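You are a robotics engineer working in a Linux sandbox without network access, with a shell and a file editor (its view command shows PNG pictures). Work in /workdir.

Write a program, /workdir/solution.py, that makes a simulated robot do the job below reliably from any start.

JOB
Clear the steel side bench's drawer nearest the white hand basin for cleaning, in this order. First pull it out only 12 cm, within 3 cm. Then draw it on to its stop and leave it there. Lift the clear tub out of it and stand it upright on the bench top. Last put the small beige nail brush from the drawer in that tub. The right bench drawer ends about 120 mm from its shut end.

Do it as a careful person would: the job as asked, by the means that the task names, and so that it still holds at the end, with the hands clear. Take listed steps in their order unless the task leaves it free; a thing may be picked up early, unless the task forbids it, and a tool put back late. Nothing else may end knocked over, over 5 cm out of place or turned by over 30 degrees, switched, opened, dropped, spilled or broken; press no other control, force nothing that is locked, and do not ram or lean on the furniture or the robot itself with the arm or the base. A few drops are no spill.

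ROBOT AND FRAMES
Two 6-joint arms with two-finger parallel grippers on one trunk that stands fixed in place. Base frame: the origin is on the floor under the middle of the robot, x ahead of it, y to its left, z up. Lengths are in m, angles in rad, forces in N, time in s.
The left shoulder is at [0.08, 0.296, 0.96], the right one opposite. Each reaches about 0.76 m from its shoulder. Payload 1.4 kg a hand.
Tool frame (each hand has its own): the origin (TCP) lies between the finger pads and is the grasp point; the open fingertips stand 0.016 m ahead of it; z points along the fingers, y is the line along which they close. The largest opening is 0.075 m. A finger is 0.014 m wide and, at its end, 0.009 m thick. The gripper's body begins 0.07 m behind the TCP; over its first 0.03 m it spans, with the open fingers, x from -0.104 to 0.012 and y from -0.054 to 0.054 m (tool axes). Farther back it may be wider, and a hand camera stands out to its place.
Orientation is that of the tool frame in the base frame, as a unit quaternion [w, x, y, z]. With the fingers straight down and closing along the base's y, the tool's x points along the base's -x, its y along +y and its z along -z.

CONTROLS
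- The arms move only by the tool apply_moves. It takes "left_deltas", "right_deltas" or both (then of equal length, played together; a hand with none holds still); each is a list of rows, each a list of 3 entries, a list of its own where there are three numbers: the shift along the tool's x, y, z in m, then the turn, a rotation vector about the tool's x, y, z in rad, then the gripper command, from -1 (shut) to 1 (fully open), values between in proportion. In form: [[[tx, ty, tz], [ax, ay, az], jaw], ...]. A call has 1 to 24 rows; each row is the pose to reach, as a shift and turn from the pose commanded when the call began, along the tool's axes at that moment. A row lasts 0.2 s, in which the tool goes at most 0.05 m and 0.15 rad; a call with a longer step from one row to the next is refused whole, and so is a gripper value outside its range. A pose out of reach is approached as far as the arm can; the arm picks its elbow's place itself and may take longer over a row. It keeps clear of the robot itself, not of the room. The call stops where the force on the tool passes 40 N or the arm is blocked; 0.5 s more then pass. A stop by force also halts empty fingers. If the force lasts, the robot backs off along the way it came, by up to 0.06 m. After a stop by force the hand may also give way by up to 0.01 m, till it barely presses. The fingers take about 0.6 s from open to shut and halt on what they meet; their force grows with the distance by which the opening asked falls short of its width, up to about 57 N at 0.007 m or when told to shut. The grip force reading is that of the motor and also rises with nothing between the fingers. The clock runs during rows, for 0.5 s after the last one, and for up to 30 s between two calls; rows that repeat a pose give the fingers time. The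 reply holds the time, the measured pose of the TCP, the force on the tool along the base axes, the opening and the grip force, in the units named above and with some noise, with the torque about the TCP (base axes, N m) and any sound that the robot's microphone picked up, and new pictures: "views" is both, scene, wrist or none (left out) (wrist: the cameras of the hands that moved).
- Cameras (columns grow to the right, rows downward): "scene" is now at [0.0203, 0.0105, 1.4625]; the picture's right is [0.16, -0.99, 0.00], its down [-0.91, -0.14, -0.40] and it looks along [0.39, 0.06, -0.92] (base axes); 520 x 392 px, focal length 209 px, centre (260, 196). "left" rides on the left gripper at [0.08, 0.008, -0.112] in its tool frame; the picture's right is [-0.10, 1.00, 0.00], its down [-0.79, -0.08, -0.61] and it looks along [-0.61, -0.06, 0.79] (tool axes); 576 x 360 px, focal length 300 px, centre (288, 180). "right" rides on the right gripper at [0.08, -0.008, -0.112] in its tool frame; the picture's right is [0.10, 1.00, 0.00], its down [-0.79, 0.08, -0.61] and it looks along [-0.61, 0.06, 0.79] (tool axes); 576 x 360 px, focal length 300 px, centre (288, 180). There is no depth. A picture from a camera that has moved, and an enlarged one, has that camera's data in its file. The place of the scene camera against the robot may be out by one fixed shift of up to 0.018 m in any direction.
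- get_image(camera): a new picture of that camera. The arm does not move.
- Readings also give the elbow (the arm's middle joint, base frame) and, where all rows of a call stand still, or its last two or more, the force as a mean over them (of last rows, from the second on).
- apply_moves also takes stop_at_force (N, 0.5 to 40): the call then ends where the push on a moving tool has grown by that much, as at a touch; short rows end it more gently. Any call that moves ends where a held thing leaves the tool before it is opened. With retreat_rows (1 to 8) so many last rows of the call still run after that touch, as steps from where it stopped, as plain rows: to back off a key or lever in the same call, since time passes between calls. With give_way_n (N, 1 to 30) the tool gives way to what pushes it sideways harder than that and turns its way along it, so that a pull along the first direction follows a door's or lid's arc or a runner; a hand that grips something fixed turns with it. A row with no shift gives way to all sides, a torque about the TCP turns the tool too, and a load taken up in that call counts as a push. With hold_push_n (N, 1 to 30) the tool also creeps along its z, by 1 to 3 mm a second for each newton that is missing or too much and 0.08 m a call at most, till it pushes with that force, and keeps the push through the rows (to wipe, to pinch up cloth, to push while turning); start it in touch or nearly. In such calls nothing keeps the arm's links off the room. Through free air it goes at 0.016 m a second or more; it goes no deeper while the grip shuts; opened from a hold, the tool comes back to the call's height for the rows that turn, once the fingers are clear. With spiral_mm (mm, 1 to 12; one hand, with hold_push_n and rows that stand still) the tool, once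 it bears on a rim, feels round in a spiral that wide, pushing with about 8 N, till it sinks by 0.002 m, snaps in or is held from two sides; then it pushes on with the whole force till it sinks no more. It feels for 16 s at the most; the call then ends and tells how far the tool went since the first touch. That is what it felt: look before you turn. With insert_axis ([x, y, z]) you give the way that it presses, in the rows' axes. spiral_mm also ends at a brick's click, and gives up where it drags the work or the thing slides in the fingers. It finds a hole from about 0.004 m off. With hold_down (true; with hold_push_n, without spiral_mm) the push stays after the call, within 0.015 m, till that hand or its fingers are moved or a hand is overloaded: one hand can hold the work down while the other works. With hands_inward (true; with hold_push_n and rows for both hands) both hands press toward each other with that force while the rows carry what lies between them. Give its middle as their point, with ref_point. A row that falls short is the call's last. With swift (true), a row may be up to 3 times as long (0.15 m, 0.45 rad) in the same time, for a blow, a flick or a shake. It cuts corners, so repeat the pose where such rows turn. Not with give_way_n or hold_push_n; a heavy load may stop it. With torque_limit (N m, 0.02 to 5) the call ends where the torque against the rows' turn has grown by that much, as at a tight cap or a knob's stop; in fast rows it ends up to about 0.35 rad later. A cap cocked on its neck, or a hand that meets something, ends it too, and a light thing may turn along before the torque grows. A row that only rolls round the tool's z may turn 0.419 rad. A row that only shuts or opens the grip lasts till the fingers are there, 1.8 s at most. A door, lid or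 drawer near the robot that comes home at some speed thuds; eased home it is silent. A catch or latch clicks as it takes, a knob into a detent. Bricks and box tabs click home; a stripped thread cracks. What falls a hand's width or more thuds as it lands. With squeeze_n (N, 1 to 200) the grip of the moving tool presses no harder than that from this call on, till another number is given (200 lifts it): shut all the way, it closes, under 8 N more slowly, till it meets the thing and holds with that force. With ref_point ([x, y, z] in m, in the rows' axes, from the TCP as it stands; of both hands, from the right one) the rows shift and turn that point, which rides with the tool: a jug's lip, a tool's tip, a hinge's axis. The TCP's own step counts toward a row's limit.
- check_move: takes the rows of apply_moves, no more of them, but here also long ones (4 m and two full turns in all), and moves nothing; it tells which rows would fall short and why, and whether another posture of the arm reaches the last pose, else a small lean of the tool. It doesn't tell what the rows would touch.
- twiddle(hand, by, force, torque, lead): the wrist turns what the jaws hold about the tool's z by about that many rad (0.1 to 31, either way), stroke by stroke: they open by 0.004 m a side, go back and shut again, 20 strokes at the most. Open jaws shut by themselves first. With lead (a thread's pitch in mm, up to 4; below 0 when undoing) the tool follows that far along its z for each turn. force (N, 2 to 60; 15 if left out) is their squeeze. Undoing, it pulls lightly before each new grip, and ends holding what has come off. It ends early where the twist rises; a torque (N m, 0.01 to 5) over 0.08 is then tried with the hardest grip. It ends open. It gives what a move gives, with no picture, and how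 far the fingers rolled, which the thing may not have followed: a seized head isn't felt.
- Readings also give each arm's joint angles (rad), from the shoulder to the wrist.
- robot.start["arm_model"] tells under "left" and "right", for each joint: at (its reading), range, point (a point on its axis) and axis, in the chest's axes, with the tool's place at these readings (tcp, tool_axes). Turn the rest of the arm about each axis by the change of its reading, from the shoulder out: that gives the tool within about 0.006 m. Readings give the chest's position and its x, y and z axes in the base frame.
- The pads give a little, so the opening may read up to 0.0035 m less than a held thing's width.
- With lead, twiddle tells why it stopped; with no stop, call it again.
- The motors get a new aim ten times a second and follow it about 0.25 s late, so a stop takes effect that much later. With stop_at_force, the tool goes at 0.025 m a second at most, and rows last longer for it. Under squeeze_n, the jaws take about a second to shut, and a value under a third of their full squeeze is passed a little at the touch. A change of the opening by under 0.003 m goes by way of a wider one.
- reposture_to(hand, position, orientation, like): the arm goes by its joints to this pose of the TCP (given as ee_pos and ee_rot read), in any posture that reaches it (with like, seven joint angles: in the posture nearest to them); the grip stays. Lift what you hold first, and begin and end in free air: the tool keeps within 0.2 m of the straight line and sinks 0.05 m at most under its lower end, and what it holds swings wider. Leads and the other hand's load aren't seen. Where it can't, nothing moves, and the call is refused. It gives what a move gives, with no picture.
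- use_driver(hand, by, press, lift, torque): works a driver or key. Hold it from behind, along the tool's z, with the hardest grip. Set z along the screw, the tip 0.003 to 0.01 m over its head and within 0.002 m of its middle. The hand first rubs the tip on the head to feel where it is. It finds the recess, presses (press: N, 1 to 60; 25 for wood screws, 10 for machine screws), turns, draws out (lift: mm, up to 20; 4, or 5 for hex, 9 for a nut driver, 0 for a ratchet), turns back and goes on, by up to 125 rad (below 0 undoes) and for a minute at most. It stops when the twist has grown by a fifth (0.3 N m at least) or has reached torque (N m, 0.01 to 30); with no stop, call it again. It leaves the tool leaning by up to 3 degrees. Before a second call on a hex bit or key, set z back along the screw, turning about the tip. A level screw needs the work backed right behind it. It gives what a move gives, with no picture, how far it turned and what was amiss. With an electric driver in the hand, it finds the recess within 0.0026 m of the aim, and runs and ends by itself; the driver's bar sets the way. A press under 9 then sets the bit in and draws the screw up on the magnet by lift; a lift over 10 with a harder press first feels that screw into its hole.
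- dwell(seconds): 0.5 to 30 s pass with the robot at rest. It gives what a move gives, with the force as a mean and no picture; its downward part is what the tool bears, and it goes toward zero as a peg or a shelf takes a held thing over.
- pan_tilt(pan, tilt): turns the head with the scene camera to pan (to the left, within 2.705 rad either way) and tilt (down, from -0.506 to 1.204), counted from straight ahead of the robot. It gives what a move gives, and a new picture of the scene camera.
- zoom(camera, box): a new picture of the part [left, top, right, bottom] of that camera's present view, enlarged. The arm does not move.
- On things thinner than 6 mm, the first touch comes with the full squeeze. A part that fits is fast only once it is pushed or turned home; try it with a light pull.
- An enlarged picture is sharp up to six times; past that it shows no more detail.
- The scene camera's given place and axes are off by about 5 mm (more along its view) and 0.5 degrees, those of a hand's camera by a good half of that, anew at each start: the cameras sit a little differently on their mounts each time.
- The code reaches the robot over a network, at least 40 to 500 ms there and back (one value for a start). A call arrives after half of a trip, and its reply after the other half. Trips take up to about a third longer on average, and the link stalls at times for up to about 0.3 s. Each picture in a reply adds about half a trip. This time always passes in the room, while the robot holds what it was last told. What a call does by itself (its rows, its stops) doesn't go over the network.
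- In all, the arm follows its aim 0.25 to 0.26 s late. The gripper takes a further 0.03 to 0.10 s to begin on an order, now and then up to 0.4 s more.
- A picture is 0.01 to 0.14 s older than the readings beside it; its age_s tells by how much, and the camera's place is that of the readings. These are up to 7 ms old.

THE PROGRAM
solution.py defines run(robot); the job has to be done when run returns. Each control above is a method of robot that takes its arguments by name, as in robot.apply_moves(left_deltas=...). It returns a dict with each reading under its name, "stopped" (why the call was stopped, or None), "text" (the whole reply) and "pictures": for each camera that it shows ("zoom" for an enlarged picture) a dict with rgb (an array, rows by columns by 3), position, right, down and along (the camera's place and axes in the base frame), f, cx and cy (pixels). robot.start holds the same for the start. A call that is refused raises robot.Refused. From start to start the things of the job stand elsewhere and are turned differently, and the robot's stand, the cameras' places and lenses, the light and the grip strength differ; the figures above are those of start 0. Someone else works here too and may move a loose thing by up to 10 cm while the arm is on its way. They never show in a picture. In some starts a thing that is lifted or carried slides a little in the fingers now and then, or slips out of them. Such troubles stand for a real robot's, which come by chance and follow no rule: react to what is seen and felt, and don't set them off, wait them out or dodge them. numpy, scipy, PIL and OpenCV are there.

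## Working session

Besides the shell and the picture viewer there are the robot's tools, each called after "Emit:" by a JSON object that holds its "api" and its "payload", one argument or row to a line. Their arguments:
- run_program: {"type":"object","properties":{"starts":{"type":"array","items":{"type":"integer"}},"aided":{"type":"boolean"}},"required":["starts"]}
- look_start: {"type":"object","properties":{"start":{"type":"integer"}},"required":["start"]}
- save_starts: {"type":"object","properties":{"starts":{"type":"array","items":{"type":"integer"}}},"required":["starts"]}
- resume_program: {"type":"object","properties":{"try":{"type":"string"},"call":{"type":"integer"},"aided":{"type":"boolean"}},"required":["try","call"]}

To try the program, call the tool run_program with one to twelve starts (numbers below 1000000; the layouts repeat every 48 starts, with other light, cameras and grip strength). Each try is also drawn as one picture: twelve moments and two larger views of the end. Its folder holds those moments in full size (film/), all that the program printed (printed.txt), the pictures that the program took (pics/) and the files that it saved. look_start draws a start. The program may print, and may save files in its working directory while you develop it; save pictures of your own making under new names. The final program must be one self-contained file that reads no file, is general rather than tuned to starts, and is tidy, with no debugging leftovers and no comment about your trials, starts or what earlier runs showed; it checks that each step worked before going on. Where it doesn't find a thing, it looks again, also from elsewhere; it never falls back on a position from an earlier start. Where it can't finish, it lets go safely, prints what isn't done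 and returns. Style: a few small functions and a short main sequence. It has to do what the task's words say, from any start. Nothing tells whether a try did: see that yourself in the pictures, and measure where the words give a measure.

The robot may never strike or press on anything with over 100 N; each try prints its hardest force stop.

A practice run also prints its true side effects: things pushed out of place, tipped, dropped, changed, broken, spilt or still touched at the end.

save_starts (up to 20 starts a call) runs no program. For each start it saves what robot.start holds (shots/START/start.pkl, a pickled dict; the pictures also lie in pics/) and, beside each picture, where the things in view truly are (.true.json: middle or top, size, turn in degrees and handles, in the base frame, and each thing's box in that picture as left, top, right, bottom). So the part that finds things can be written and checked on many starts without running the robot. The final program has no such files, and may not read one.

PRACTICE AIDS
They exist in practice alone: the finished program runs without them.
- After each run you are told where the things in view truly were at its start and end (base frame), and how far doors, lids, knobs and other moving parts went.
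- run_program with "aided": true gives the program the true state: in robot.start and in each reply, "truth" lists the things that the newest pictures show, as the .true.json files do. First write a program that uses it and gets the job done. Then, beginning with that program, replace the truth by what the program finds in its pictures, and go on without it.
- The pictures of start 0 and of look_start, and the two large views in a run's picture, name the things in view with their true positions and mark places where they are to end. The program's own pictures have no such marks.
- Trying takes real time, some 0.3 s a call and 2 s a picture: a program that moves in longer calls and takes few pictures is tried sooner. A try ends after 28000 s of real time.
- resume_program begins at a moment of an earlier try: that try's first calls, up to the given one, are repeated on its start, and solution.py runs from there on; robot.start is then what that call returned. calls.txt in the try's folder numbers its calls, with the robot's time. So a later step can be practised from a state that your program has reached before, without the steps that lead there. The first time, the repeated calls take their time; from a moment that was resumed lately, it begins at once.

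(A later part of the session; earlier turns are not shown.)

View /workdir/view/a.png

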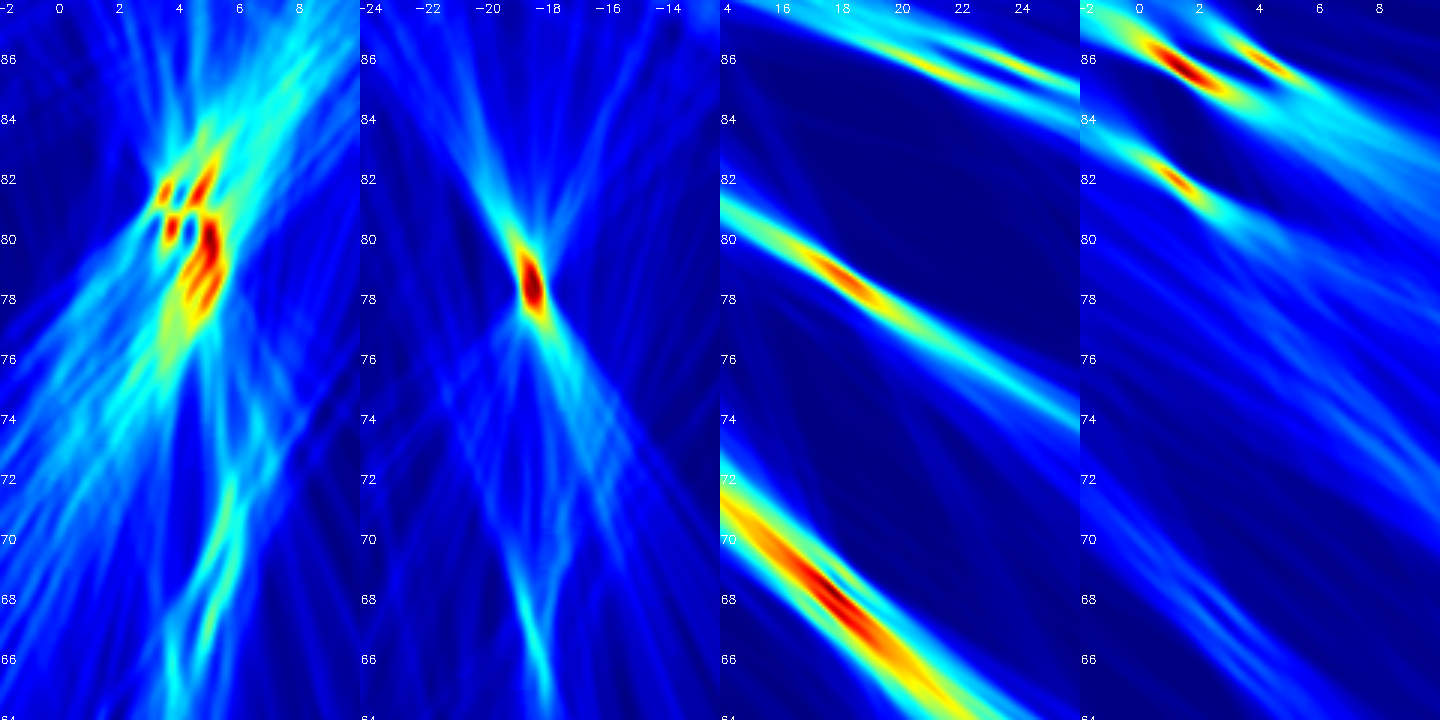

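```bash
cd /workdir; wc -l src/*.py; cat src/a_base.py
```

```text
  330 src/a_base.py
   55 src/b_chain.py
   95 src/c_find.py
  232 src/d_arm.py
  127 src/e_plan.py
  143 src/f_steps.py
  982 total
"""Open the side bench's right drawer in two pulls, stand its tub on the bench, put its nail brush in the tub.

Places are given in the bench's frame: u along its front to the right, v into it, z up from the floor,
with the origin under the handle of the shut drawer. Every picture is first matched to the bench's
edges, which corrects the camera's pose and, for a hand's camera, the pose that the arm reports.
"""
import cv2
import numpy as np
from scipy.spatial.transform import Rotation

U, V, UP = np.eye(3)
RANDOM = np.random.default_rng(0)

TOP, APRON, EDGE, FACE, END = 0.860, 0.820, 0.012, 0.037, 0.239
HANDLE, FLOOR, WALL, PANEL = 0.747, 0.681, 0.784, 0.802
FIRST_PULL, TRAVEL = 0.12, 0.36
TUB = np.array([0.088, 0.081])
TUB_HEIGHT, TUB_CORNER, FLANGE, DRAFT = 0.100, 0.035, 0.014, 0.010
BRUSH = np.array([0.0475, 0.018])
BRUSH_HEIGHT = 0.034


class Failed(Exception):
    """A step that could not be completed."""


# ---------------------------------------------------------------- geometry

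def norm(x):
    return np.linalg.norm(x, axis=-1)


def unit(x):
    return x / np.maximum(norm(x), 1e-9)[..., None]


def dot(a, b):
    return (a * b).sum(-1)


def turn(vector):
    vector = np.asarray(vector, float)
    return Rotation.from_rotvec(vector.reshape(-1, 3)).as_matrix().reshape(vector.shape + (3,))


def turn_of(matrix):
    return Rotation.from_matrix(matrix.reshape(-1, 3, 3)).as_rotvec().reshape(matrix.shape[:-1])


def about(axis, angle):
    return turn(np.multiply.outer(angle, axis))


def apply(matrix, vector):
    return (matrix @ np.asarray(vector)[..., None])[..., 0]


def stack(*columns):
    return np.stack(np.broadcast_arrays(*columns), -1)


def grid(*axes):
    return np.stack(np.meshgrid(*axes, indexing="ij"), -1).reshape(-1, len(axes))


def wrap(angle, period=2 * np.pi):
    return (angle + period / 2) % period - period / 2


class Pose:
    """A place and axes, or a batch of them."""

    def __init__(self, place=(0, 0, 0), axes=np.eye(3)):
        self.place, self.axes = np.asarray(place, float), axes

    def __matmul__(self, other):
        return Pose(self.place + apply(self.axes, other.place), self.axes @ other.axes)

    def __add__(self, shift):
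        return Pose(self.place + shift, self.axes)

    def __getitem__(self, index):
        return Pose(self.place[index], self.axes[index])

    def inverse(self):
        axes = self.axes.swapaxes(-1, -2)
        return Pose(-apply(axes, self.place), axes)

    def back(self, distance):
        return self + -distance * self.axes[..., 2]

    def points(self, local):
        return self.place[..., None, :] + local @ self.axes.swapaxes(-1, -2)

    def offset(self, other):
        """The shift and the turn that lead to the other pose."""
        return other.place - self.place, turn_of(other.axes @ self.axes.swapaxes(-1, -2))

    def moved(self, shift, twist):
        return Pose(self.place + shift, turn(twist) @ self.axes)

    def line(self, other, parts):
        """Poses at these fractions of the straight way to the other pose."""
        shift, twist = np.broadcast_arrays(*self.offset(other))
        return self.moved(np.multiply.outer(parts, shift), np.multiply.outer(parts, twist))


def outline(half, corner, count):
    """Points and outward normals round a rectangle with rounded corners."""
    quarter = [(half[0], y, 0.0) for y in np.linspace(0, half[1] - corner, count)[:-1]]
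    for angle in np.linspace(0, np.pi / 2, count):
        quarter.append((*(half - corner + corner * np.array([np.cos(angle), np.sin(angle)])), angle))
    quarter += [(x, half[1], np.pi / 2) for x in np.linspace(half[0] - corner, 0, count)[1:]]
    x, y, angle = np.array(quarter).T
    flips = grid([1, -1], [1, -1], [0])[:, None]
    return (stack(x, y, 0) * flips).reshape(-1, 3), (stack(np.cos(angle), np.sin(angle), 0) * flips).reshape(-1, 3)


# ---------------------------------------------------------------- pictures and the bench's edges

class View:
    """A picture with its camera's place and axes."""

    def __init__(self, picture, frame=Pose()):
        self.rgb = np.ascontiguousarray(picture["rgb"])
        self.focal, self.centre = picture["f"], np.array([picture["cx"], picture["cy"]]) - 0.5
        axes = Rotation.from_matrix(stack(picture["right"], picture["down"], picture["along"])).as_matrix()
        self.place, self.axes = (np.array(picture["position"]) - frame.place) @ frame.axes, frame.axes.T @ axes
        self.seen = np.ones(self.rgb.shape[:2], np.uint8)

    def pixel(self, points):
        local = (points - self.place) @ self.axes
        return self.centre + self.focal * local[..., :2] / np.maximum(local[..., 2:], 1e-3)

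    def ray(self, pixels):
        flat = (pixels - self.centre) / self.focal
        return unit(stack(flat[..., 0], flat[..., 1], 1.0) @ self.axes.T)

    def hide(self, centres, radii):
        """Marks what lies behind these balls as unseen."""
        depths = (centres - self.place) @ self.axes[:, 2]
        for pixel, radius, depth in zip(self.pixel(centres), radii, depths):
            if depth > 0.03:
                cv2.circle(self.seen, pixel.astype(int).tolist(), int(self.focal * radius / depth), 0, -1)

    def segments(self, shortest):
        """The rays through both ends of each straight edge, and the edges' lengths in pixels."""
        grey = cv2.createCLAHE(3.0, (4, 4)).apply(cv2.cvtColor(self.rgb, cv2.COLOR_RGB2GRAY))
        found = cv2.createLineSegmentDetector().detect(grey)[0]
        ends = np.zeros((0, 2, 2)) if found is None else found.reshape(-1, 2, 2).astype(float)
        lengths = norm(ends[:, 0] - ends[:, 1])
        column, row = np.clip(ends.mean(1), 0, np.array(grey.shape[::-1]) - 1).astype(int).T
        keep = (lengths > shortest) & (self.seen[row, column] > 0)
        return self.ray(ends[keep]), lengths[keep]

    def plan(self, low, high, z, cell):
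        """The picture redrawn on the level plane at z: cell centres, colours, and which cells were seen."""
        u, v = np.meshgrid(np.arange(low[0], high[0], cell), np.arange(low[1], high[1], cell))
        points = stack(u, v, z)
        pixels = self.pixel(points).astype(np.float32)
        blur = 0.4 * cell * self.focal / norm(points.mean((0, 1)) - self.place)
        colours = cv2.remap(cv2.GaussianBlur(self.rgb, (0, 0), max(blur, 0.4)), pixels, None, cv2.INTER_LINEAR)
        return points, colours.astype(np.float32), cv2.remap(self.seen, pixels, None, cv2.INTER_NEAREST) > 0


def solids(out):
    """The bench and its drawer as boxes: the top, the case, then the drawer's front, floor and two sides."""
    face = FACE - out
    return np.array([[(-2, EDGE, APRON), (END, 0.63, TOP)], [(-2, FACE, 0.653), (-0.2, 0.63, TOP)],
                     [(-0.2, face, 0.663), (0.2, face + 0.012, PANEL)], [(-0.186, face, 0.674), (0.186, 0.63, FLOOR)],
                     [(-0.186, face, 0.674), (-0.178, 0.63, WALL)], [(0.178, face, 0.674), (0.186, 0.63, WALL)]])


def in_sight(eye, points, out):
    """Which points the bench and its drawer do not hide from a place."""
    sight, clear = points - eye + 1e-9, np.ones(points.shape[:-1], bool)
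    for low, high in solids(out):
        first, second = (low + 0.002 - eye) / sight, (high - 0.002 - eye) / sight
        enters, leaves = np.minimum(first, second).max(-1), np.maximum(first, second).min(-1)
        clear &= (enters > leaves) | (enters > 1 - 0.004 / norm(sight)) | (leaves < 0)
    return clear


def front_edges(eye, out):
    """The edges of the drawer's front and handle."""
    face, bar = FACE - out, np.array([0, -out, HANDLE])
    edges = [[(-0.2, face, 0.663), (0.2, face, 0.663)]] + [[(u, face, 0.663), (u, face, PANEL)] for u in (-0.199, 0.199)]
    edges += [[(-0.2, v, PANEL), (0.2, v, PANEL)] for v in (face, face + 0.012) if out > 0.05]
    return edges + [[bar + side - 0.055 * U, bar + side + 0.055 * U]
                    for side in np.outer([-0.005, 0.005], unit(np.cross(U, bar - eye)))]


def visible_edges(eye, out):
    """The parts of the bench's and the drawer's straight edges that show from a place."""
    edges = [[(-0.9, v, z), (END, v, z)] for v, z in ((EDGE, TOP), (EDGE, APRON), (0.033, 0.653))]
    edges += [[(u, v, 0.25), (u, v, z)] for u, v, z in ((END, EDGE, APRON), (0.2, 0.014, APRON), (0.2, 0.054, 0.64))]
    edges += [[(-0.6, FACE, 0.663), (-0.2, FACE, 0.663)], [(-0.205, FACE, 0.663), (-0.205, FACE, PANEL)],
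              [(-0.9, 0.04, TOP), (0.206, 0.04, TOP)], [(0.206, 0.04, TOP), (0.206, 0.62, TOP)], [(END, EDGE, TOP), (END, 0.62, TOP)]]
    if out > 0.05:
        back = FACE + 0.016 - out
        edges += [[(side * u, back, z), (side * u, 0.1, z)] for u, z in ((0.183, WALL), (0.178, FLOOR), (0.184, 0.674)) for side in (-1, 1)]
        edges += [[(-0.178, back, FLOOR), (0.178, back, FLOOR)]] + [[(u, back, FLOOR), (u, back, WALL)] for u in (-0.178, 0.178)]
    lines = np.linspace(*np.array(edges + front_edges(eye, out)).swapaxes(0, 1), 40, axis=1)
    return np.array([line[shows][[0, -1]] for line, shows in zip(lines, in_sight(eye, lines, out)) if shows.sum() > 5])


def agreement(rays, edges, places, angle, metres):
    """How well each segment lies on each edge, seen from each camera place: (places, edges, segments), 0 to 1."""
    first, last = (unit(edges[:, end] - places[:, None]).astype(np.float32) for end in (0, 1))
    rays = rays.astype(np.float32)
    normals, middles = unit(np.cross(first, last)), rays.mean(1).T
    within = (np.cross(normals, first) @ middles > 0) & (np.cross(last, normals) @ middles > 0)
    off = np.maximum(np.abs(normals @ rays[:, 0].T), np.abs(normals @ rays[:, 1].T))
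    slack = angle + metres / norm(np.cross(edges[:, 0] - places.mean(0), unit(edges[:, 1] - edges[:, 0])))
    return within * np.maximum(0, 1 - (off / slack[:, None].astype(np.float32)) ** 2)


def support(rays, lengths, edges, places, angle, metres):
    """How much of the edges the picture shows from each camera place."""
    square = np.abs(unit(np.cross(rays[:, 0], rays[:, 1]))).min(1) < 0.04
    parts = np.array_split(places, 1 + len(places) // 500)
    covered = np.concatenate([agreement(rays[square], edges, part, angle, metres) @ lengths[square] for part in parts])
    return np.sqrt(covered).sum(1)


def squareness(rays, lengths, turns):
    """How much of the segments runs along the frame's axes after each of these turns of the camera."""
    off = np.abs(unit(np.cross(rays[:, 0], rays[:, 1])) @ turn(-turns))
    off = np.minimum(np.minimum(off[..., 0], off[..., 1]), off[..., 2])
    return np.maximum(0, 1 - (off / 0.025) ** 2) @ lengths


def lever(axes, pivots, point):
    """The shift of a point and the turn that come of small turns about these axes and of a shift."""
    return np.block([[np.cross(axes, point - pivots).T, np.eye(3)], [axes.T, np.zeros((3, 3))]])


class Match:
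    """One picture's segments against the edges; the camera's error acts on its pose through a lever matrix."""

    def __init__(self, view, edges, effect):
        self.view, self.edges, self.shift, self.twist = view, edges, effect[:3], effect[3:]
        self.rays, self.lengths = view.segments(25)

    def solve(self, prior, spread):
        """The best error near a prior one: its support in the picture, the error and its covariance."""
        if len(self.rays) < 6:
            return 0.0, prior, spread
        steps = grid(*[np.linspace(-3, 3, 15)] * 3)
        steps = steps[norm(steps) < 3.3]
        tried = prior + steps @ self._span(self.twist, spread)
        error = tried[squareness(self.rays, self.lengths, tried @ self.twist.T).argmax()]
        for _ in range(4):
            error, left = self._refine(error, prior, spread, [self._directions])
        tried = error + steps @ self._span(self.shift, left)
        error = tried[(self._support(error, tried, 0.0035) - 1.5 * dot(steps, steps)).argmax()]
        for _ in range(5):
            error, left = self._refine(error, prior, spread, [self._directions, self._offsets])
        return self._support(error, error[None], 0.0015)[0], error, left

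    @staticmethod
    def _span(effect, spread):
        return np.linalg.solve(np.linalg.cholesky(effect @ spread @ effect.T), effect @ spread)

    def _turned(self, error):
        return self.rays @ turn(self.twist @ error).T

    def _support(self, error, tried, metres):
        places = self.view.place + tried @ self.shift.T
        return support(self._turned(error), self.lengths, self.edges, places, 2 / self.view.focal, metres)

    def _refine(self, error, prior, spread, terms):
        off, slope, weight = (np.concatenate(part) for part in zip(*(term(error) for term in terms)))
        left = np.linalg.inv(np.linalg.inv(spread) + slope.T @ (slope * weight[:, None]))
        return error - left @ (slope.T @ (weight * off) + np.linalg.solve(spread, error - prior)), left

    def _directions(self, error):
        rays = self._turned(error)
        normals = unit(np.cross(rays[:, 0], rays[:, 1]))
        along = np.eye(3)[np.abs(normals).argmin(1)]
        off = dot(normals, along)
        return off, np.cross(normals, along) @ self.twist, (self.lengths / 0.8 / (1 + (off / 0.008) ** 2)) ** 2

    def _offsets(self, error):
        rays, place = self._turned(error), self.view.place + self.shift @ error
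        fit = agreement(rays, self.edges, place[None], 3 / self.view.focal, 0.0025)[0]
        edge, segment = np.nonzero((fit > 0) & (fit == fit.max(0)))
        direction, middle = unit(self.edges[edge, 1] - self.edges[edge, 0]), unit(rays[segment].mean(1))
        normals = np.cross(self.edges[edge, 0] - place, direction)
        sight = middle * (norm(normals) / norm(np.cross(middle, direction)))[:, None]
        normals, share = unit(normals), fit[edge, segment] * self.lengths[segment]
        weight = share / (60 + np.bincount(edge, share, len(self.edges))[edge]) / 0.0015 ** 2
        return dot(normals, sight), normals @ self.shift + np.cross(sight, normals) @ self.twist, weight


class Correction:
    """Running estimate of a camera's error: small turns about given axes, then a shift."""

    def __init__(self, degrees, metres, drift):
        self.first = np.diag(np.square(np.r_[np.radians(degrees), [metres] * 3]))
        self.drift = drift ** 2 * self.first
        self.error, self.spread = np.zeros(len(self.first)), self.first

    def register(self, view, axes, pivots, out):
        """Moves the view's camera to where the edges fit, and returns how much of them the picture shows."""
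        match = Match(view, visible_edges(view.place, out), lever(axes, pivots, view.place))
        held, afresh = match.solve(self.error, self.spread + self.drift), match.solve(0 * self.error, self.first)
        shown, error, spread = afresh if afresh[0] > 1.15 * held[0] + 5 else held
        if shown > 25:
            self.error, self.spread = error, spread
        view.place, view.axes = view.place + match.shift @ self.error, turn(match.twist @ self.error) @ view.axes
        return shown


def bench_in(view):
    """How well the picture shows the bench with its drawer shut, and the bench's frame in the view's frame."""
    rays, lengths = view.segments(15)
    if len(rays) < 6:
        return 0.0, Pose()
    yaws = np.radians(np.arange(0, 90, 0.5))
    yaw = yaws[squareness(rays, lengths, stack(0, 0, yaws)).argmax()]
    best = 0.0, Pose()
    for axes in about(UP, -yaw + np.arange(4) * np.pi / 2):
        places = grid(np.arange(-1.1, 0.4, 0.008), np.arange(-0.9, -0.25, 0.008), [view.place[2]])
        places = places[unit(HANDLE * UP - places) @ (view.axes[:, 2] @ axes) > 0.7]
        if len(places):
            score = support(rays @ axes, lengths, visible_edges(places.mean(0), 0.0), places, 0.012, 0.0)
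            if score.max() > best[0]:
                best = score.max(), Pose(view.place - axes @ places[score.argmax()], axes)
    return best
```

```bash
cd /workdir; cat src/b_chain.py src/c_find.py
```

```text
# ---------------------------------------------------------------- kinematics

class Chain:
    """One arm's six joints, in the bench's frame: a turret, three pitch joints, the wrist's yaw and its roll."""

    def __init__(self, model, chest):
        self.live = [i for i, axis in enumerate(model["axis"]) if any(axis)]
        self.at, self.limits = np.array(model["at"])[self.live], np.array(model["range"])[self.live]
        self.axes = apply(chest.axes, unit(np.array(model["axis"])[self.live]))
        self.pivots = chest.points(np.array(model["point"])[self.live])
        self.tool = chest @ Pose(model["tcp"], Rotation.from_matrix(np.array(model["tool_axes"]).T).as_matrix())
        side, ahead, fingers = self.axes[1], np.cross(self.axes[1], UP), self.tool.axes[:, 2]
        wrist = self.pivots[5] + self.axes[5] * dot(self.pivots[4] - self.pivots[5], self.axes[5])
        self.wrist = (wrist - self.tool.place) @ self.tool.axes
        self.shoulder = np.array([dot(self.pivots[1] - self.pivots[0], ahead), self.pivots[1, 2]])
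        self.links = norm(np.cross(np.diff([*self.pivots[1:4], wrist], axis=0), side))
        self.signs = np.sign([self.axes[0, 2], 1, 1, 1, np.cross(self.axes[4], fingers) @ side, self.axes[5] @ fingers])
        self.zero = self._angles(self.tool.place, self.tool.axes)[0]

    def forward(self, joints):
        """The tool's pose, and each joint's axis and pivot."""
        link, axes, pivots = Pose(), [], []
        for i, (axis, pivot) in enumerate(zip(self.axes, self.pivots)):
            axes.append(link.axes @ axis)
            pivots.append(link.place + link.axes @ pivot)
            step = about(axis, joints[..., i] - self.at[i])
            link = link @ Pose(pivot - step @ pivot, step)
        return link @ self.tool, np.stack(np.broadcast_arrays(*axes)), np.stack(np.broadcast_arrays(*pivots))

    def inverse(self, pose):
        """The joint angles for a pose, the reach to spare in metres, and points along the arm."""
        angles, spare, bones = self._angles(pose.place, pose.axes)
        middle = self.limits.mean(1)
        return middle + wrap(self.at + self.signs * (angles - self.zero) - middle), spare, bones

    def _angles(self, place, axes):
        upper, fore, hand = self.links
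        wrist = place + axes @ self.wrist
        ahead = unit((wrist - self.pivots[0]) * [1, 1, 0])
        side, fingers = np.cross(UP, ahead), axes[..., 2]
        yaw = np.arcsin(np.clip(dot(fingers, side), -1, 1))
        link = unit(fingers - np.sin(yaw)[..., None] * side)
        level = np.cos(yaw)[..., None] * side - np.sin(yaw)[..., None] * link
        shoulder = self.pivots[0] * [1, 1, 0] + self.shoulder[0] * ahead + self.shoulder[1] * UP
        chord = wrist - hand * link - shoulder
        span = norm(chord)
        bend = np.arccos(np.clip((span ** 2 - upper ** 2 - fore ** 2) / (2 * upper * fore), -1, 1))
        lift = np.arctan2(dot(chord, ahead), chord[..., 2]) - np.arctan2(fore * np.sin(bend), upper + fore * np.cos(bend))
        pitch = np.arctan2(dot(link, ahead), link[..., 2]) - lift - bend
        roll = np.arctan2(dot(axes[..., 0], level), dot(axes[..., 1], level))
        elbow = shoulder + upper * (np.sin(lift)[..., None] * ahead + np.cos(lift)[..., None] * UP)
        bones = np.stack([wrist, *(elbow + part * (shoulder + chord - elbow) for part in (1, 0.75, 0.5, 0.25, 0))], -2)
        return stack(np.arctan2(ahead[..., 1], ahead[..., 0]), lift, bend, pitch, yaw, roll), upper + fore - span, bones


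# ---------------------------------------------------------------- finding the things

def fit_outline(points, image, seen, contour, normals, contrast):
    """Slides and turns a contour over a plan: the share of it that lies on edges, and its pose there."""
    cell = points[0, 1, 0] - points[0, 0, 0]
    slopes = np.dstack(np.gradient(cv2.GaussianBlur(image, (0, 0), 1.0))[::-1])
    slopes *= (cv2.erode(seen.astype(np.uint8), np.ones((5, 5))) / (contrast + norm(slopes)))[..., None]
    reach = int(norm(contour).max() / cell) + 2
    best = -1.0, Pose()
    for yaw in np.radians(np.arange(0, 180, 3)):
        kernel = np.zeros((2 * reach + 1, 2 * reach + 1, 2), np.float32)
        column, row, _ = (np.rint(contour @ about(UP, yaw).T / cell).astype(int) + reach).T
        np.add.at(kernel, (row, column), -(normals @ about(UP, yaw).T)[:, :2] / len(contour))
        score = sum(cv2.filter2D(slopes[..., i], -1, kernel[..., i], borderType=cv2.BORDER_CONSTANT) for i in (0, 1))
        if score.max() > best[0]:
            best = score.max(), Pose(points.reshape(-1, 3)[score.argmax()], about(UP, yaw))
    return best


def level_plan(view, floor, height):
    """The plan of the open drawer or of the bench top's right part, at a height above its floor."""
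    low, high = ((-0.185, -0.315), (0.185, 0.12)) if floor < WALL else ((-0.3, -0.05), (0.3, 0.45))
    points, colours, seen = view.plan(low, high, floor + height, 0.002)
    return points, colours, seen & in_sight(view.place, points, TRAVEL)


def tub_in(view, floor):
    """The upright tub on this floor, by its pale flange: the score and the pose of its foot."""
    height = TUB_HEIGHT - 0.004
    points, colours, seen = level_plan(view, floor, height)
    outer, normals = outline(TUB, TUB_CORNER, 14)
    score, rim = fit_outline(points, np.log(colours.mean(2) + 10), seen, np.r_[outer, outer - FLANGE * normals],
                             np.r_[normals, -normals], 0.02)
    return score, rim + -height * UP


def woodiness(colours, seen):
    """How near each cell's colour is to pale wood, 0 to 1, allowing for the camera's colour cast."""
    balanced = (colours + 5) / np.median(colours[seen] + 5, 0) if seen.any() else colours + 5
    red, green, blue = np.moveaxis(balanced / balanced.sum(2, keepdims=True), 2, 0)
    return np.clip((red - blue - 0.05) / 0.08, 0, 1) * (green > blue) * (red - green > 0.12 * (red - blue))


def brush_in(view, floor):
    """The brush on this floor, by its wooden back: the score and the pose of its foot."""
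    height = BRUSH_HEIGHT - 0.004
    points, colours, seen = level_plan(view, floor, height)
    wood = cv2.GaussianBlur(woodiness(colours, seen).astype(np.float32), (0, 0), 1.0)
    score, back = fit_outline(points, wood, seen, *outline(BRUSH, 0.012, 8), 0.08)
    return score, back + -height * UP


def drawer_in(view):
    """How well the picture shows the front of the drawer standing out, and how far it does."""
    rays, lengths = view.segments(25)
    outs = np.arange(0.052, TRAVEL + 0.02, 0.002)
    fronts = np.array(front_edges(view.place, TRAVEL))
    shown = support(rays, lengths, fronts, view.place - np.outer(TRAVEL - outs, V), 2.5 / view.focal, 0.0)
    return shown.max(), outs[shown.argmax()]


class Clutter:
    """What stands on the bench top: everything there that is not plain steel."""

    CELL, LOW, HIGH, HEIGHT = 0.004, (-0.62, -0.1), (0.36, 0.62), 0.10

    def __init__(self, view):
        points, colours, seen = view.plan(self.LOW, self.HIGH, TOP, self.CELL)
        smooth = cv2.GaussianBlur(np.log(colours + 10), (0, 0), 1.0)
        rough = np.hypot(*np.gradient(smooth, axis=(0, 1))).max(2) > 0.018
        sheet = (points[..., 1] > 0.056) & (points[..., 0] < 0.19)
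        plain = cv2.morphologyEx((sheet & seen & ~rough).astype(np.uint8), cv2.MORPH_OPEN, self._disc(0.02))
        labels = cv2.connectedComponents(plain)[1]
        main = np.bincount(labels[(points[..., 0] > -0.2) & (points[..., 1] < 0.25)], minlength=2)[1:].argmax() + 1
        covered = cv2.morphologyEx((sheet & (labels != main)).astype(np.uint8), cv2.MORPH_OPEN, self._disc(0.008))
        scales = (view.place[2] - TOP) / (view.place[2] - TOP - np.linspace(0, self.HEIGHT, 12))
        tall = cv2.dilate(covered, self._disc(0.03)) & self._scaled(covered, view.place, scales[-1])
        behind = np.max([self._scaled(tall, view.place, 1 / scale) for scale in scales], 0)
        self.taken = tall | (covered & (1 - cv2.dilate(behind, self._disc(0.008))))
        self.room = self.CELL * (cv2.distanceTransform(1 - self.taken, cv2.DIST_L2, 5)
                                 - cv2.distanceTransform(self.taken, cv2.DIST_L2, 5))

    def _disc(self, radius):
        return cv2.getStructuringElement(cv2.MORPH_ELLIPSE, (2 * round(radius / self.CELL) + 1,) * 2)

    def _scaled(self, mask, eye, scale):
        column, row = (1 - scale) * (eye[:2] - self.LOW) / self.CELL
        return cv2.warpAffine(mask, np.array([[scale, 0, column], [0, scale, row]]), mask.shape[::-1],
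                              flags=cv2.INTER_NEAREST | cv2.WARP_INVERSE_MAP)

    def gap(self, points):
        cells = np.clip((points[..., :2] - self.LOW) / self.CELL, 0, np.array(self.room.shape[::-1]) - 1).astype(int)
        return np.maximum(self.room[cells[..., 1], cells[..., 0]], points[..., 2] - TOP - self.HEIGHT - 0.01)
```

```bash
cd /workdir; cat src/d_arm.py src/e_plan.py
```

```text
# ---------------------------------------------------------------- what must not touch

def hand_balls(opening):
    """Balls that fill a hand, as rows of centre and radius in the tool's frame."""
    finger = [(0, 0.011, 0.006), (-0.002, -0.003, 0.007), (-0.002, -0.02, 0.009), (-0.018, -0.010, 0.007),
              (-0.036, -0.024, 0.009), (-0.004, -0.04, 0.011), (-0.03, -0.045, 0.012), (-0.058, -0.038, 0.011),
              (-0.083, -0.053, 0.012), (-0.002, -0.066, 0.013), (-0.045, -0.068, 0.013), (-0.088, -0.07, 0.013)]
    balls = [(x, side * (opening / 2 + radius), z, radius) for x, z, radius in finger for side in (-1, 1)]
    balls += [(x, y, -0.075, 0.014) for x in (-0.09, -0.002) for y in (-0.028, 0, 0.028)]
    balls += [(-0.044, 0, -0.1, 0.034), (-0.044, 0, -0.135, 0.034), (0.04, 0, -0.1, 0.014), (0.08, 0, -0.114, 0.022)]
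    return np.array(balls)


def box_gap(points, low, high):
    beyond = [np.maximum(low[i] - points[..., i], points[..., i] - high[i]) for i in range(3)]
    outside = np.sqrt(sum(np.maximum(part, 0) ** 2 for part in beyond))
    return outside + np.minimum(np.maximum(np.maximum(beyond[0], beyond[1]), beyond[2]), 0)


def beyond_flange(local):
    """How far points in the tub's frame lie outside its outline, seen from above."""
    corner = np.abs(local[..., :2]) - TUB + TUB_CORNER
    return norm(np.maximum(corner, 0)) + np.minimum(corner.max(-1), 0) - TUB_CORNER


def tub_gap(points, tub):
    local = tub.inverse().points(points)
    outside, above = beyond_flange(local), local[..., 2] - TUB_HEIGHT
    wall = np.hypot(outside + FLANGE - DRAFT * np.minimum(above, 0) / TUB_HEIGHT, np.maximum(above, 0))
    return np.minimum(wall, np.hypot(np.maximum(np.abs(outside + FLANGE / 2) - FLANGE / 2, 0), above))


class Room:
    """What is known of the surroundings: the drawer's travel, the things on the bench top, the tub's pose."""

    def __init__(self, bench):
        self.bench, self.out, self.clutter, self.tub = bench, 0.0, None, None

    def gap(self, points, out=None, tub=None):
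        """The distance from each point to the nearest obstacle, with the drawer or the tub elsewhere if given."""
        face, tub = 0.037 - (self.out if out is None else out), tub or self.tub
        boxes = [((-2, EDGE, APRON), (END, 1, TOP if self.clutter else TOP + 0.12)), ((-2, 0.037, 0), (END, 1, TOP)),
                 ((-0.2, face, 0.663), (0.2, face + 0.012, PANEL)), ((-0.185, face, 0.663), (0.185, 1, FLOOR - 0.012)),
                 ((-0.186, face, 0.663), (-0.177, 1, WALL)), ((0.177, face, 0.663), (0.186, 1, WALL)),
                 ((-0.47, -0.006, 0.74), (-0.34, 1, 0.76)), ((END + 0.2, -2, 0), (2, 2, 2))]
        gaps = [box_gap(points, *box) for box in boxes]
        gaps.append(box_gap(self.bench.points(points), (-0.3, -0.4, 0), (0.16, 0.4, 0.89)))
        if out is None:
            gaps.append(box_gap(points, (-0.065, face - 0.043, HANDLE - 0.006), (0.065, face, HANDLE + 0.006)))
        if self.clutter:
            gaps.append(self.clutter.gap(points))
        if tub:
            gaps.append(tub_gap(points, tub) + 0.006)
        return np.min(gaps, 0)


def shortfall(value, wish):
    """A cost: none where the value meets the wish, 3 where it is zero, and steeply more below."""
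    lack = np.maximum(0, 1 - value / wish)
    return lack ** 2 + 10 * np.maximum(0, lack - 0.8)


def search(cost, ranges, count=2000):
    """The least cost for parameters within these ranges, and those parameters."""
    low, high = np.array(ranges, float).T
    tried = RANDOM.uniform(low, high, (count, len(low)))
    for spread in (0.15, 0.1, 0.06, 0.035, 0.02, 0.01):
        best = tried[np.argsort(cost(*tried.T))[:25]]
        near = np.repeat(best, count // 100, 0)
        tried = np.r_[best, np.clip(near + RANDOM.normal(size=near.shape) * spread * (high - low), low, high)]
    costs = cost(*tried.T)
    return costs.min(), tried[costs.argmin()]


# ---------------------------------------------------------------- the robot

class Arm:
    """One arm, moved by true poses in the bench's frame."""

    REST = np.array([-0.5, -0.5, 2.1, 0.5, np.pi / 2, 0])
    RADII = np.array([0.05, 0.05, 0.04, 0.04, 0.04, 0.05])

    def __init__(self, robot, side, room):
        self.robot, self.side, self.room, self.base = robot, side, room, room.bench.inverse()
        self.chain = Chain(robot.start["arm_model"][side], self.base @ Pose(robot.start["chest position"]))
        self.correction = Correction([0.7, 1.0, 1.0, 3.5, 2, 4], 0.008, 0.2)
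        self._read(robot.start)
        self.aim, self.opening, self.load = self.reading, 0.075, np.zeros((0, 4))

    @property
    def pose(self):
        return self.reading.moved(*self._error(self.reading))

    def balls(self, pose, balls):
        """The centres and radii of these balls on the tool and of those that fill the arm."""
        centres = np.concatenate([pose.points(balls[:, :3]), self.chain.inverse(pose)[2]], -2)
        return centres, np.r_[balls[:, 3], self.RADII]

    def cost(self, pose, balls, wish=0.02, **changes):
        """How far each pose falls short of being well within reach and clear of the room."""
        joints, spare, _ = self.chain.inverse(pose + -self.correction.error[6:])
        joints = joints - self.correction.error[:6]
        play = np.minimum(joints - self.chain.limits[:, 0], self.chain.limits[:, 1] - joints).min(-1)
        centres, radii = self.balls(pose, balls)
        clearance = (self.room.gap(centres.astype(np.float32), **changes) - radii).min(-1)
        return shortfall(clearance, wish) + shortfall(spare, 0.025) + shortfall(play, 0.2)

    def look(self):
        """A picture from the hand, matched to the bench; this also corrects the arm's pose."""
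        view = View(self.robot.get_image(camera=self.side)["pictures"][self.side], self.room.bench)
        balls = np.r_[hand_balls(self.width)[:-2], self.load]
        view.hide(self.reading.points(balls[:, :3]), 1.3 * balls[:, 3])
        self.correction.register(view, *self.chain.forward(self.joints)[1:], self.room.out)
        return view

    def move(self, target, step=0.012, within=None):
        """Goes straight to a pose and, if a tolerance is given, makes up for the joints' trailing."""
        for _ in range(5 if within else 1):
            shift, twist = self.reading.offset(self._reading_at(target))
            count = 1 + int(max(norm(shift) / step, norm(twist) / (4 * step)))
            self._play(self.aim.line(self.aim.moved(shift, twist), np.linspace(0, 1, count + 1)[1:]))
            if within and norm(self.pose.place - target.place) < within:
                break
            if within and (norm(self.aim.place - self.reading.place) > 0.07 or self.force > 22):
                raise Failed("the hand met something on its way")

    def travel(self, target):
        """Goes to a pose by the joints, on a bow that keeps clear of the room."""
        first, last = self.chain.inverse(self.aim)[0], self.chain.inverse(self._reading_at(target))[0]
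        balls = np.r_[hand_balls(max(self.width, self.opening)), self.load]

        def path(bow, count):
            parts = np.linspace(0, 1, count + 1)[1:].reshape((-1,) + (1,) * bow.ndim)
            return first + parts * (last - first) + np.sin(np.pi * parts) * bow

        def cost(*bow):
            poses = self.chain.forward(path(stack(*bow), 14) + self.correction.error[:6])[0] + self.correction.error[6:]
            return self.cost(poses[:-1], balls, 0.05).sum(0) + norm(stack(*bow))

        bow = search(cost, [(-0.7, 0.7)] * 6, 400)[1]
        fine = self.chain.forward(path(bow, 100))[0]
        shifts, twists = fine[:-1].offset(fine[1:])
        count = 2 + int(100 * max(norm(shifts).max() / 0.035, norm(twists).max() / 0.11))
        self._play(self.chain.forward(path(bow, count))[0])

    def rest(self):
        self.travel(self.chain.forward(self.REST)[0])

    def grip(self, opening):
        """Sets the fingers and returns the width that they reach."""
        self.opening = opening
        self._play(self.aim.line(self.aim, np.zeros(5)))
        return self.width

    def _error(self, reading):
        _, axes, pivots = self.chain.forward(self.chain.inverse(reading)[0])
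        return np.split(lever(axes, pivots, reading.place) @ self.correction.error, 2)

    def _reading_at(self, target):
        reading = target
        for _ in range(3):
            reading = target.moved(*np.negative(self._error(reading)))
        return reading

    def _read(self, reply):
        axes = Rotation.from_quat(np.roll(reply[self.side + "_ee_rot"], -1)).as_matrix()
        self.reading = self.base @ Pose(reply[self.side + "_ee_pos"], axes)
        self.joints = np.array(reply[self.side + "_joint angles"])[self.chain.live]
        self.width, self.force = reply[self.side + "_width"], norm(reply[self.side + "_wrist_force"])

    def _play(self, poses):
        jaw = float(np.clip(self.opening / 0.0375 - 1, -1, 1))
        for first in range(0, len(poses.place), 24):
            part = poses[first:first + 24]
            steps = self.aim.inverse() @ part
            rows = [[shift, twist, jaw] for shift, twist in zip(steps.place.tolist(), turn_of(steps.axes).tolist())]
            reply = self.robot.apply_moves(**{self.side + "_deltas": rows})
            self._read(reply)
            self.aim = self.reading if reply["stopped"] else part[-1]
            if reply["stopped"]:
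                raise Failed(f"the {self.side} arm was stopped ({reply['stopped']})")


class Head:
    """The scene camera, turned to the drawer and left there."""

    def __init__(self, robot):
        self.robot, self.picture = robot, robot.start["pictures"]["scene"]
        self.correction = Correction([0.6] * 3, 0.012, 0.03)

    def find_bench(self):
        """The bench's frame in the base frame."""
        for pan in (None, 0.0, 0.5, -0.5, 1.0, -1.0):
            if pan is not None:
                self._turn(pan, 0.8)
            shown, bench = bench_in(View(self.picture))
            if shown > 40:
                x, y, z = bench.place + HANDLE * UP - self.picture["position"]
                self._turn(np.arctan2(y, x), min(np.arctan2(-z, np.hypot(x, y)), 1.2))
                picture = self._enlarged(bench, HANDLE * UP, 0.36)
                shown, bench = bench_in(View(picture))
                view = View(picture, bench)
                if shown > 80 and self._register(view, 0.0) > 60:
                    bench = bench @ Pose(-self.correction.error[3:] * [1, 1, 0])
                    self.correction.error[3:5] = 0
                    return bench
        raise Failed("the bench and its drawer were not found")

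    def look(self, room, arms, point, radius):
        """An enlarged picture round a point, matched to the bench, with the arms marked as hiding what lies behind."""
        view = View(self._enlarged(room.bench, point, radius), room.bench)
        self._register(view, room.out)
        for arm in arms:
            centres, radii = arm.balls(arm.pose, np.r_[hand_balls(arm.width), arm.load])
            view.hide(centres, radii + 0.008)
        return view

    def _turn(self, pan, tilt):
        self.picture = self.robot.pan_tilt(pan=float(pan), tilt=float(tilt))["pictures"]["scene"]

    def _register(self, view, out):
        return self.correction.register(view, np.eye(3), np.tile(view.place, (3, 1)), out)

    def _enlarged(self, bench, point, radius):
        wide = View(self.picture, bench)
        size = np.array(wide.rgb.shape[1::-1])
        half = size / 2 * min(1, 2 * wide.focal * radius / norm(point - wide.place) / size[0])
        centre = np.clip(wide.pixel(point), half, size - half)
        box = np.r_[centre - half, centre + half].astype(int).tolist()
        return self.robot.zoom(camera="scene", box=box)["pictures"]["zoom"]


# ---------------------------------------------------------------- choosing the grasps

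DOWNWARD = np.diag([-1.0, 1.0, -1.0])
HANDLE_OPENING, TUB_OPENING, BRUSH_OPENING = 0.04, 0.055, 0.066


def pointing(yaw, tilt, lean=0.0):
    """Tool axes with the fingers down, tilted toward the heading yaw and leant across it."""
    return about(UP, yaw) @ about(U, lean) @ about(V, -tilt) @ DOWNWARD


def hover(grasp):
    return grasp.back(0.08) + 0.04 * UP


def raised(pose):
    return pose + np.maximum(TOP + 0.1 - pose.place[..., 2:], 0) * UP


def way_cost(arm, first, last, count, balls, wish=0.02, **changes):
    return arm.cost(first.line(last, np.linspace(0, 1, count)), balls, wish, **changes).max(0)


def best_of(arms, cost, ranges, what, count=2000):
    """The arm and the parameters that cost least."""
    found = [(*search(lambda *values: cost(arm, *values), ranges, count), arm) for arm in arms]
    least, values, arm = min(found, key=lambda entry: entry[0])
    if least > 12:
        raise Failed(f"there is no safe way to {what}")
    return arm, values


def plan_pull(arms, first, last):
    """The arm, and its grasp on the shut drawer's handle, for a pull between two travels."""
    def grasp(pitch, yaw, along):
        axes = about(U, np.pi / 2 - pitch) @ about(V, yaw) @ DOWNWARD
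        return Pose(stack(along, 0, HANDLE), axes).back(0.006)

    def cost(arm, pitch, yaw, along):
        held, balls = grasp(pitch, yaw, along), hand_balls(HANDLE_OPENING)[2:]
        start, end = held + -first * V, held + -(last + 0.015) * V
        return (way_cost(arm, start.back(0.1), start, 3, balls, out=first) + arm.cost(start.back(0.1), balls, out=first)
                + way_cost(arm, end, end.back(0.035), 2, balls, out=last)
                + (pitch - 0.44) ** 2 + yaw ** 2 + 10 * np.abs(along) + 0.5 * (arm.side == "left"))

    arm, values = best_of(arms, cost, [(0.2, 0.8), (-0.7, 0.7), (-0.022, 0.022)], "pull the drawer", 800)
    return arm, grasp(*values)


def tub_way(tub, goal):
    """The tub's poses on its way: just off the floor, out from under the bench top, up, and over its goal."""
    rim = tub.points(outline(TUB, TUB_CORNER, 4)[0])
    inward = max(0.0, rim[:, 1].max() - EDGE + 0.02) * (tub.place[2] < WALL)
    free = tub + (0.014 * UP - inward * V)
    return [tub + 0.014 * UP, free, free + (TOP + 0.04 - free.place[2]) * UP, goal + 0.04 * UP]


def plan_tub(arms, room, tub):
    """The arm, its grasp on a wall in the tub's frame, and the tub's goal on the bench top."""
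    def grasp(wall, tilt, along):
        quarter, side = np.floor(wall) % 4, np.where(wall < 4, 1, -1)
        across = np.where(quarter % 2, TUB[0], TUB[1]) - FLANGE / 2
        place = stack(along - 0.023 + 0.055 * tilt, side * across, TUB_HEIGHT - 0.025)
        return Pose(axes=about(UP, quarter * np.pi / 2)) @ Pose(place, pointing(0.0, tilt))

    def goal(u, v, yaw):
        return Pose(stack(u, v, TOP), about(UP, yaw) @ tub.axes)

    def cost(arm, wall, tilt, along, u, v, yaw):
        held, end = grasp(wall, tilt, along), goal(u, v, yaw)
        _, free, high, over = tub_way(tub, end)
        rims = high.line(over, np.linspace(0.4, 1, 4)).points(outline(TUB, TUB_CORNER, 3)[0]) * [1, 1, 0]
        nearest = np.min([norm((end.place - other.chain.pivots[0])[..., :2]) for other in arms], 0)
        opened, shut = hand_balls(TUB_OPENING), hand_balls(FLANGE)
        return (way_cost(arm, hover(tub @ held), tub @ held, 3, opened, tub=tub)
                + way_cost(arm, free @ held, high @ held, 2, shut) + way_cost(arm, high @ held, over @ held, 5, shut)
                + way_cost(arm, end @ held, hover(end @ held), 2, opened, tub=end)
                + shortfall(room.clutter.gap(rims).min((0, -1)), 0.035) + shortfall(rims[-1, ..., 1].min(-1) + 0.005, 0.04)
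                + 4 * nearest + 0.3 * tilt ** 2 + 5 * np.abs(along) + 0.1 * np.abs(yaw) - 2)

    ranges = [(0, 7.999), (-0.2, 1.1), (-0.025, 0.025), (-0.25, 0.03), (0.08, 0.25), (-2.5, 2.5)]
    arm, values = best_of(arms, cost, ranges, "move the tub", 4000)
    return arm, grasp(*values[:3]), goal(*values[3:])


def brush_balls(held):
    """Balls that fill the brush, in the frame of the tool that holds it so."""
    centres = held.inverse().points(stack(np.linspace(-0.032, 0.032, 5), 0, BRUSH_HEIGHT / 2))
    return np.c_[centres, np.full(5, 0.019)]


def plan_brush(arms, room, brush):
    """The arm, and its grasp across the brush in the brush's frame."""
    def grasp(side, tilt, lean, along):
        height = 0.022 + 0.02 * np.abs(lean)
        return Pose(stack(along, 0, height), pointing(np.pi * (side > 0), tilt, lean))

    def cost(arm, side, tilt, lean, along):
        held = brush @ grasp(side, tilt, lean, along)
        far = norm((room.tub.place - arm.chain.pivots[0])[:2])
        return (way_cost(arm, hover(held), held, 4, hand_balls(BRUSH_OPENING), 0.016)
                + way_cost(arm, hover(held), raised(hover(held)), 3, hand_balls(BRUSH_OPENING))
                + 0.5 * tilt ** 2 + 3 * lean ** 2 + 10 * np.abs(along) + 15 * max(0, far - 0.6))

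    arm, values = best_of(arms, cost, [(-1, 1), (-0.6, 0.9), (-0.6, 0.6), (-0.025, 0.025)], "take the brush")
    return arm, grasp(*values)


def plan_release(arm, tub):
    """The pose, in the tub's frame, that holds the brush lowest over the tub's floor."""
    balls = np.r_[hand_balls(2 * BRUSH[1] + 0.014), arm.load]

    def pose(yaw, tilt, lean, x, y, z):
        axes = pointing(yaw, tilt, lean)
        return Pose(stack(x, y, z) - axes @ arm.load[:, :3].mean(0), axes)

    def cost(arm, *values):
        local = pose(*values)
        brush = local.points(arm.load[:, :3])
        return (way_cost(arm, tub @ local, tub @ local + 0.08 * UP, 4, balls, tub=tub)
                + shortfall(-beyond_flange(brush).max(-1) - FLANGE - 0.015, 0.02)
                + shortfall(brush[..., 2].min(-1) - 0.019, 0.008) + 25 * (values[5] - 0.03) + 0.3 * values[2] ** 2)

    ranges = [(-np.pi, np.pi), (-0.3, 1.5), (-0.6, 0.6), (-0.04, 0.04), (-0.04, 0.04), (0.025, 0.13)]
    return pose(*best_of([arm], cost, ranges, "put the brush in the tub", 3000)[1])
```

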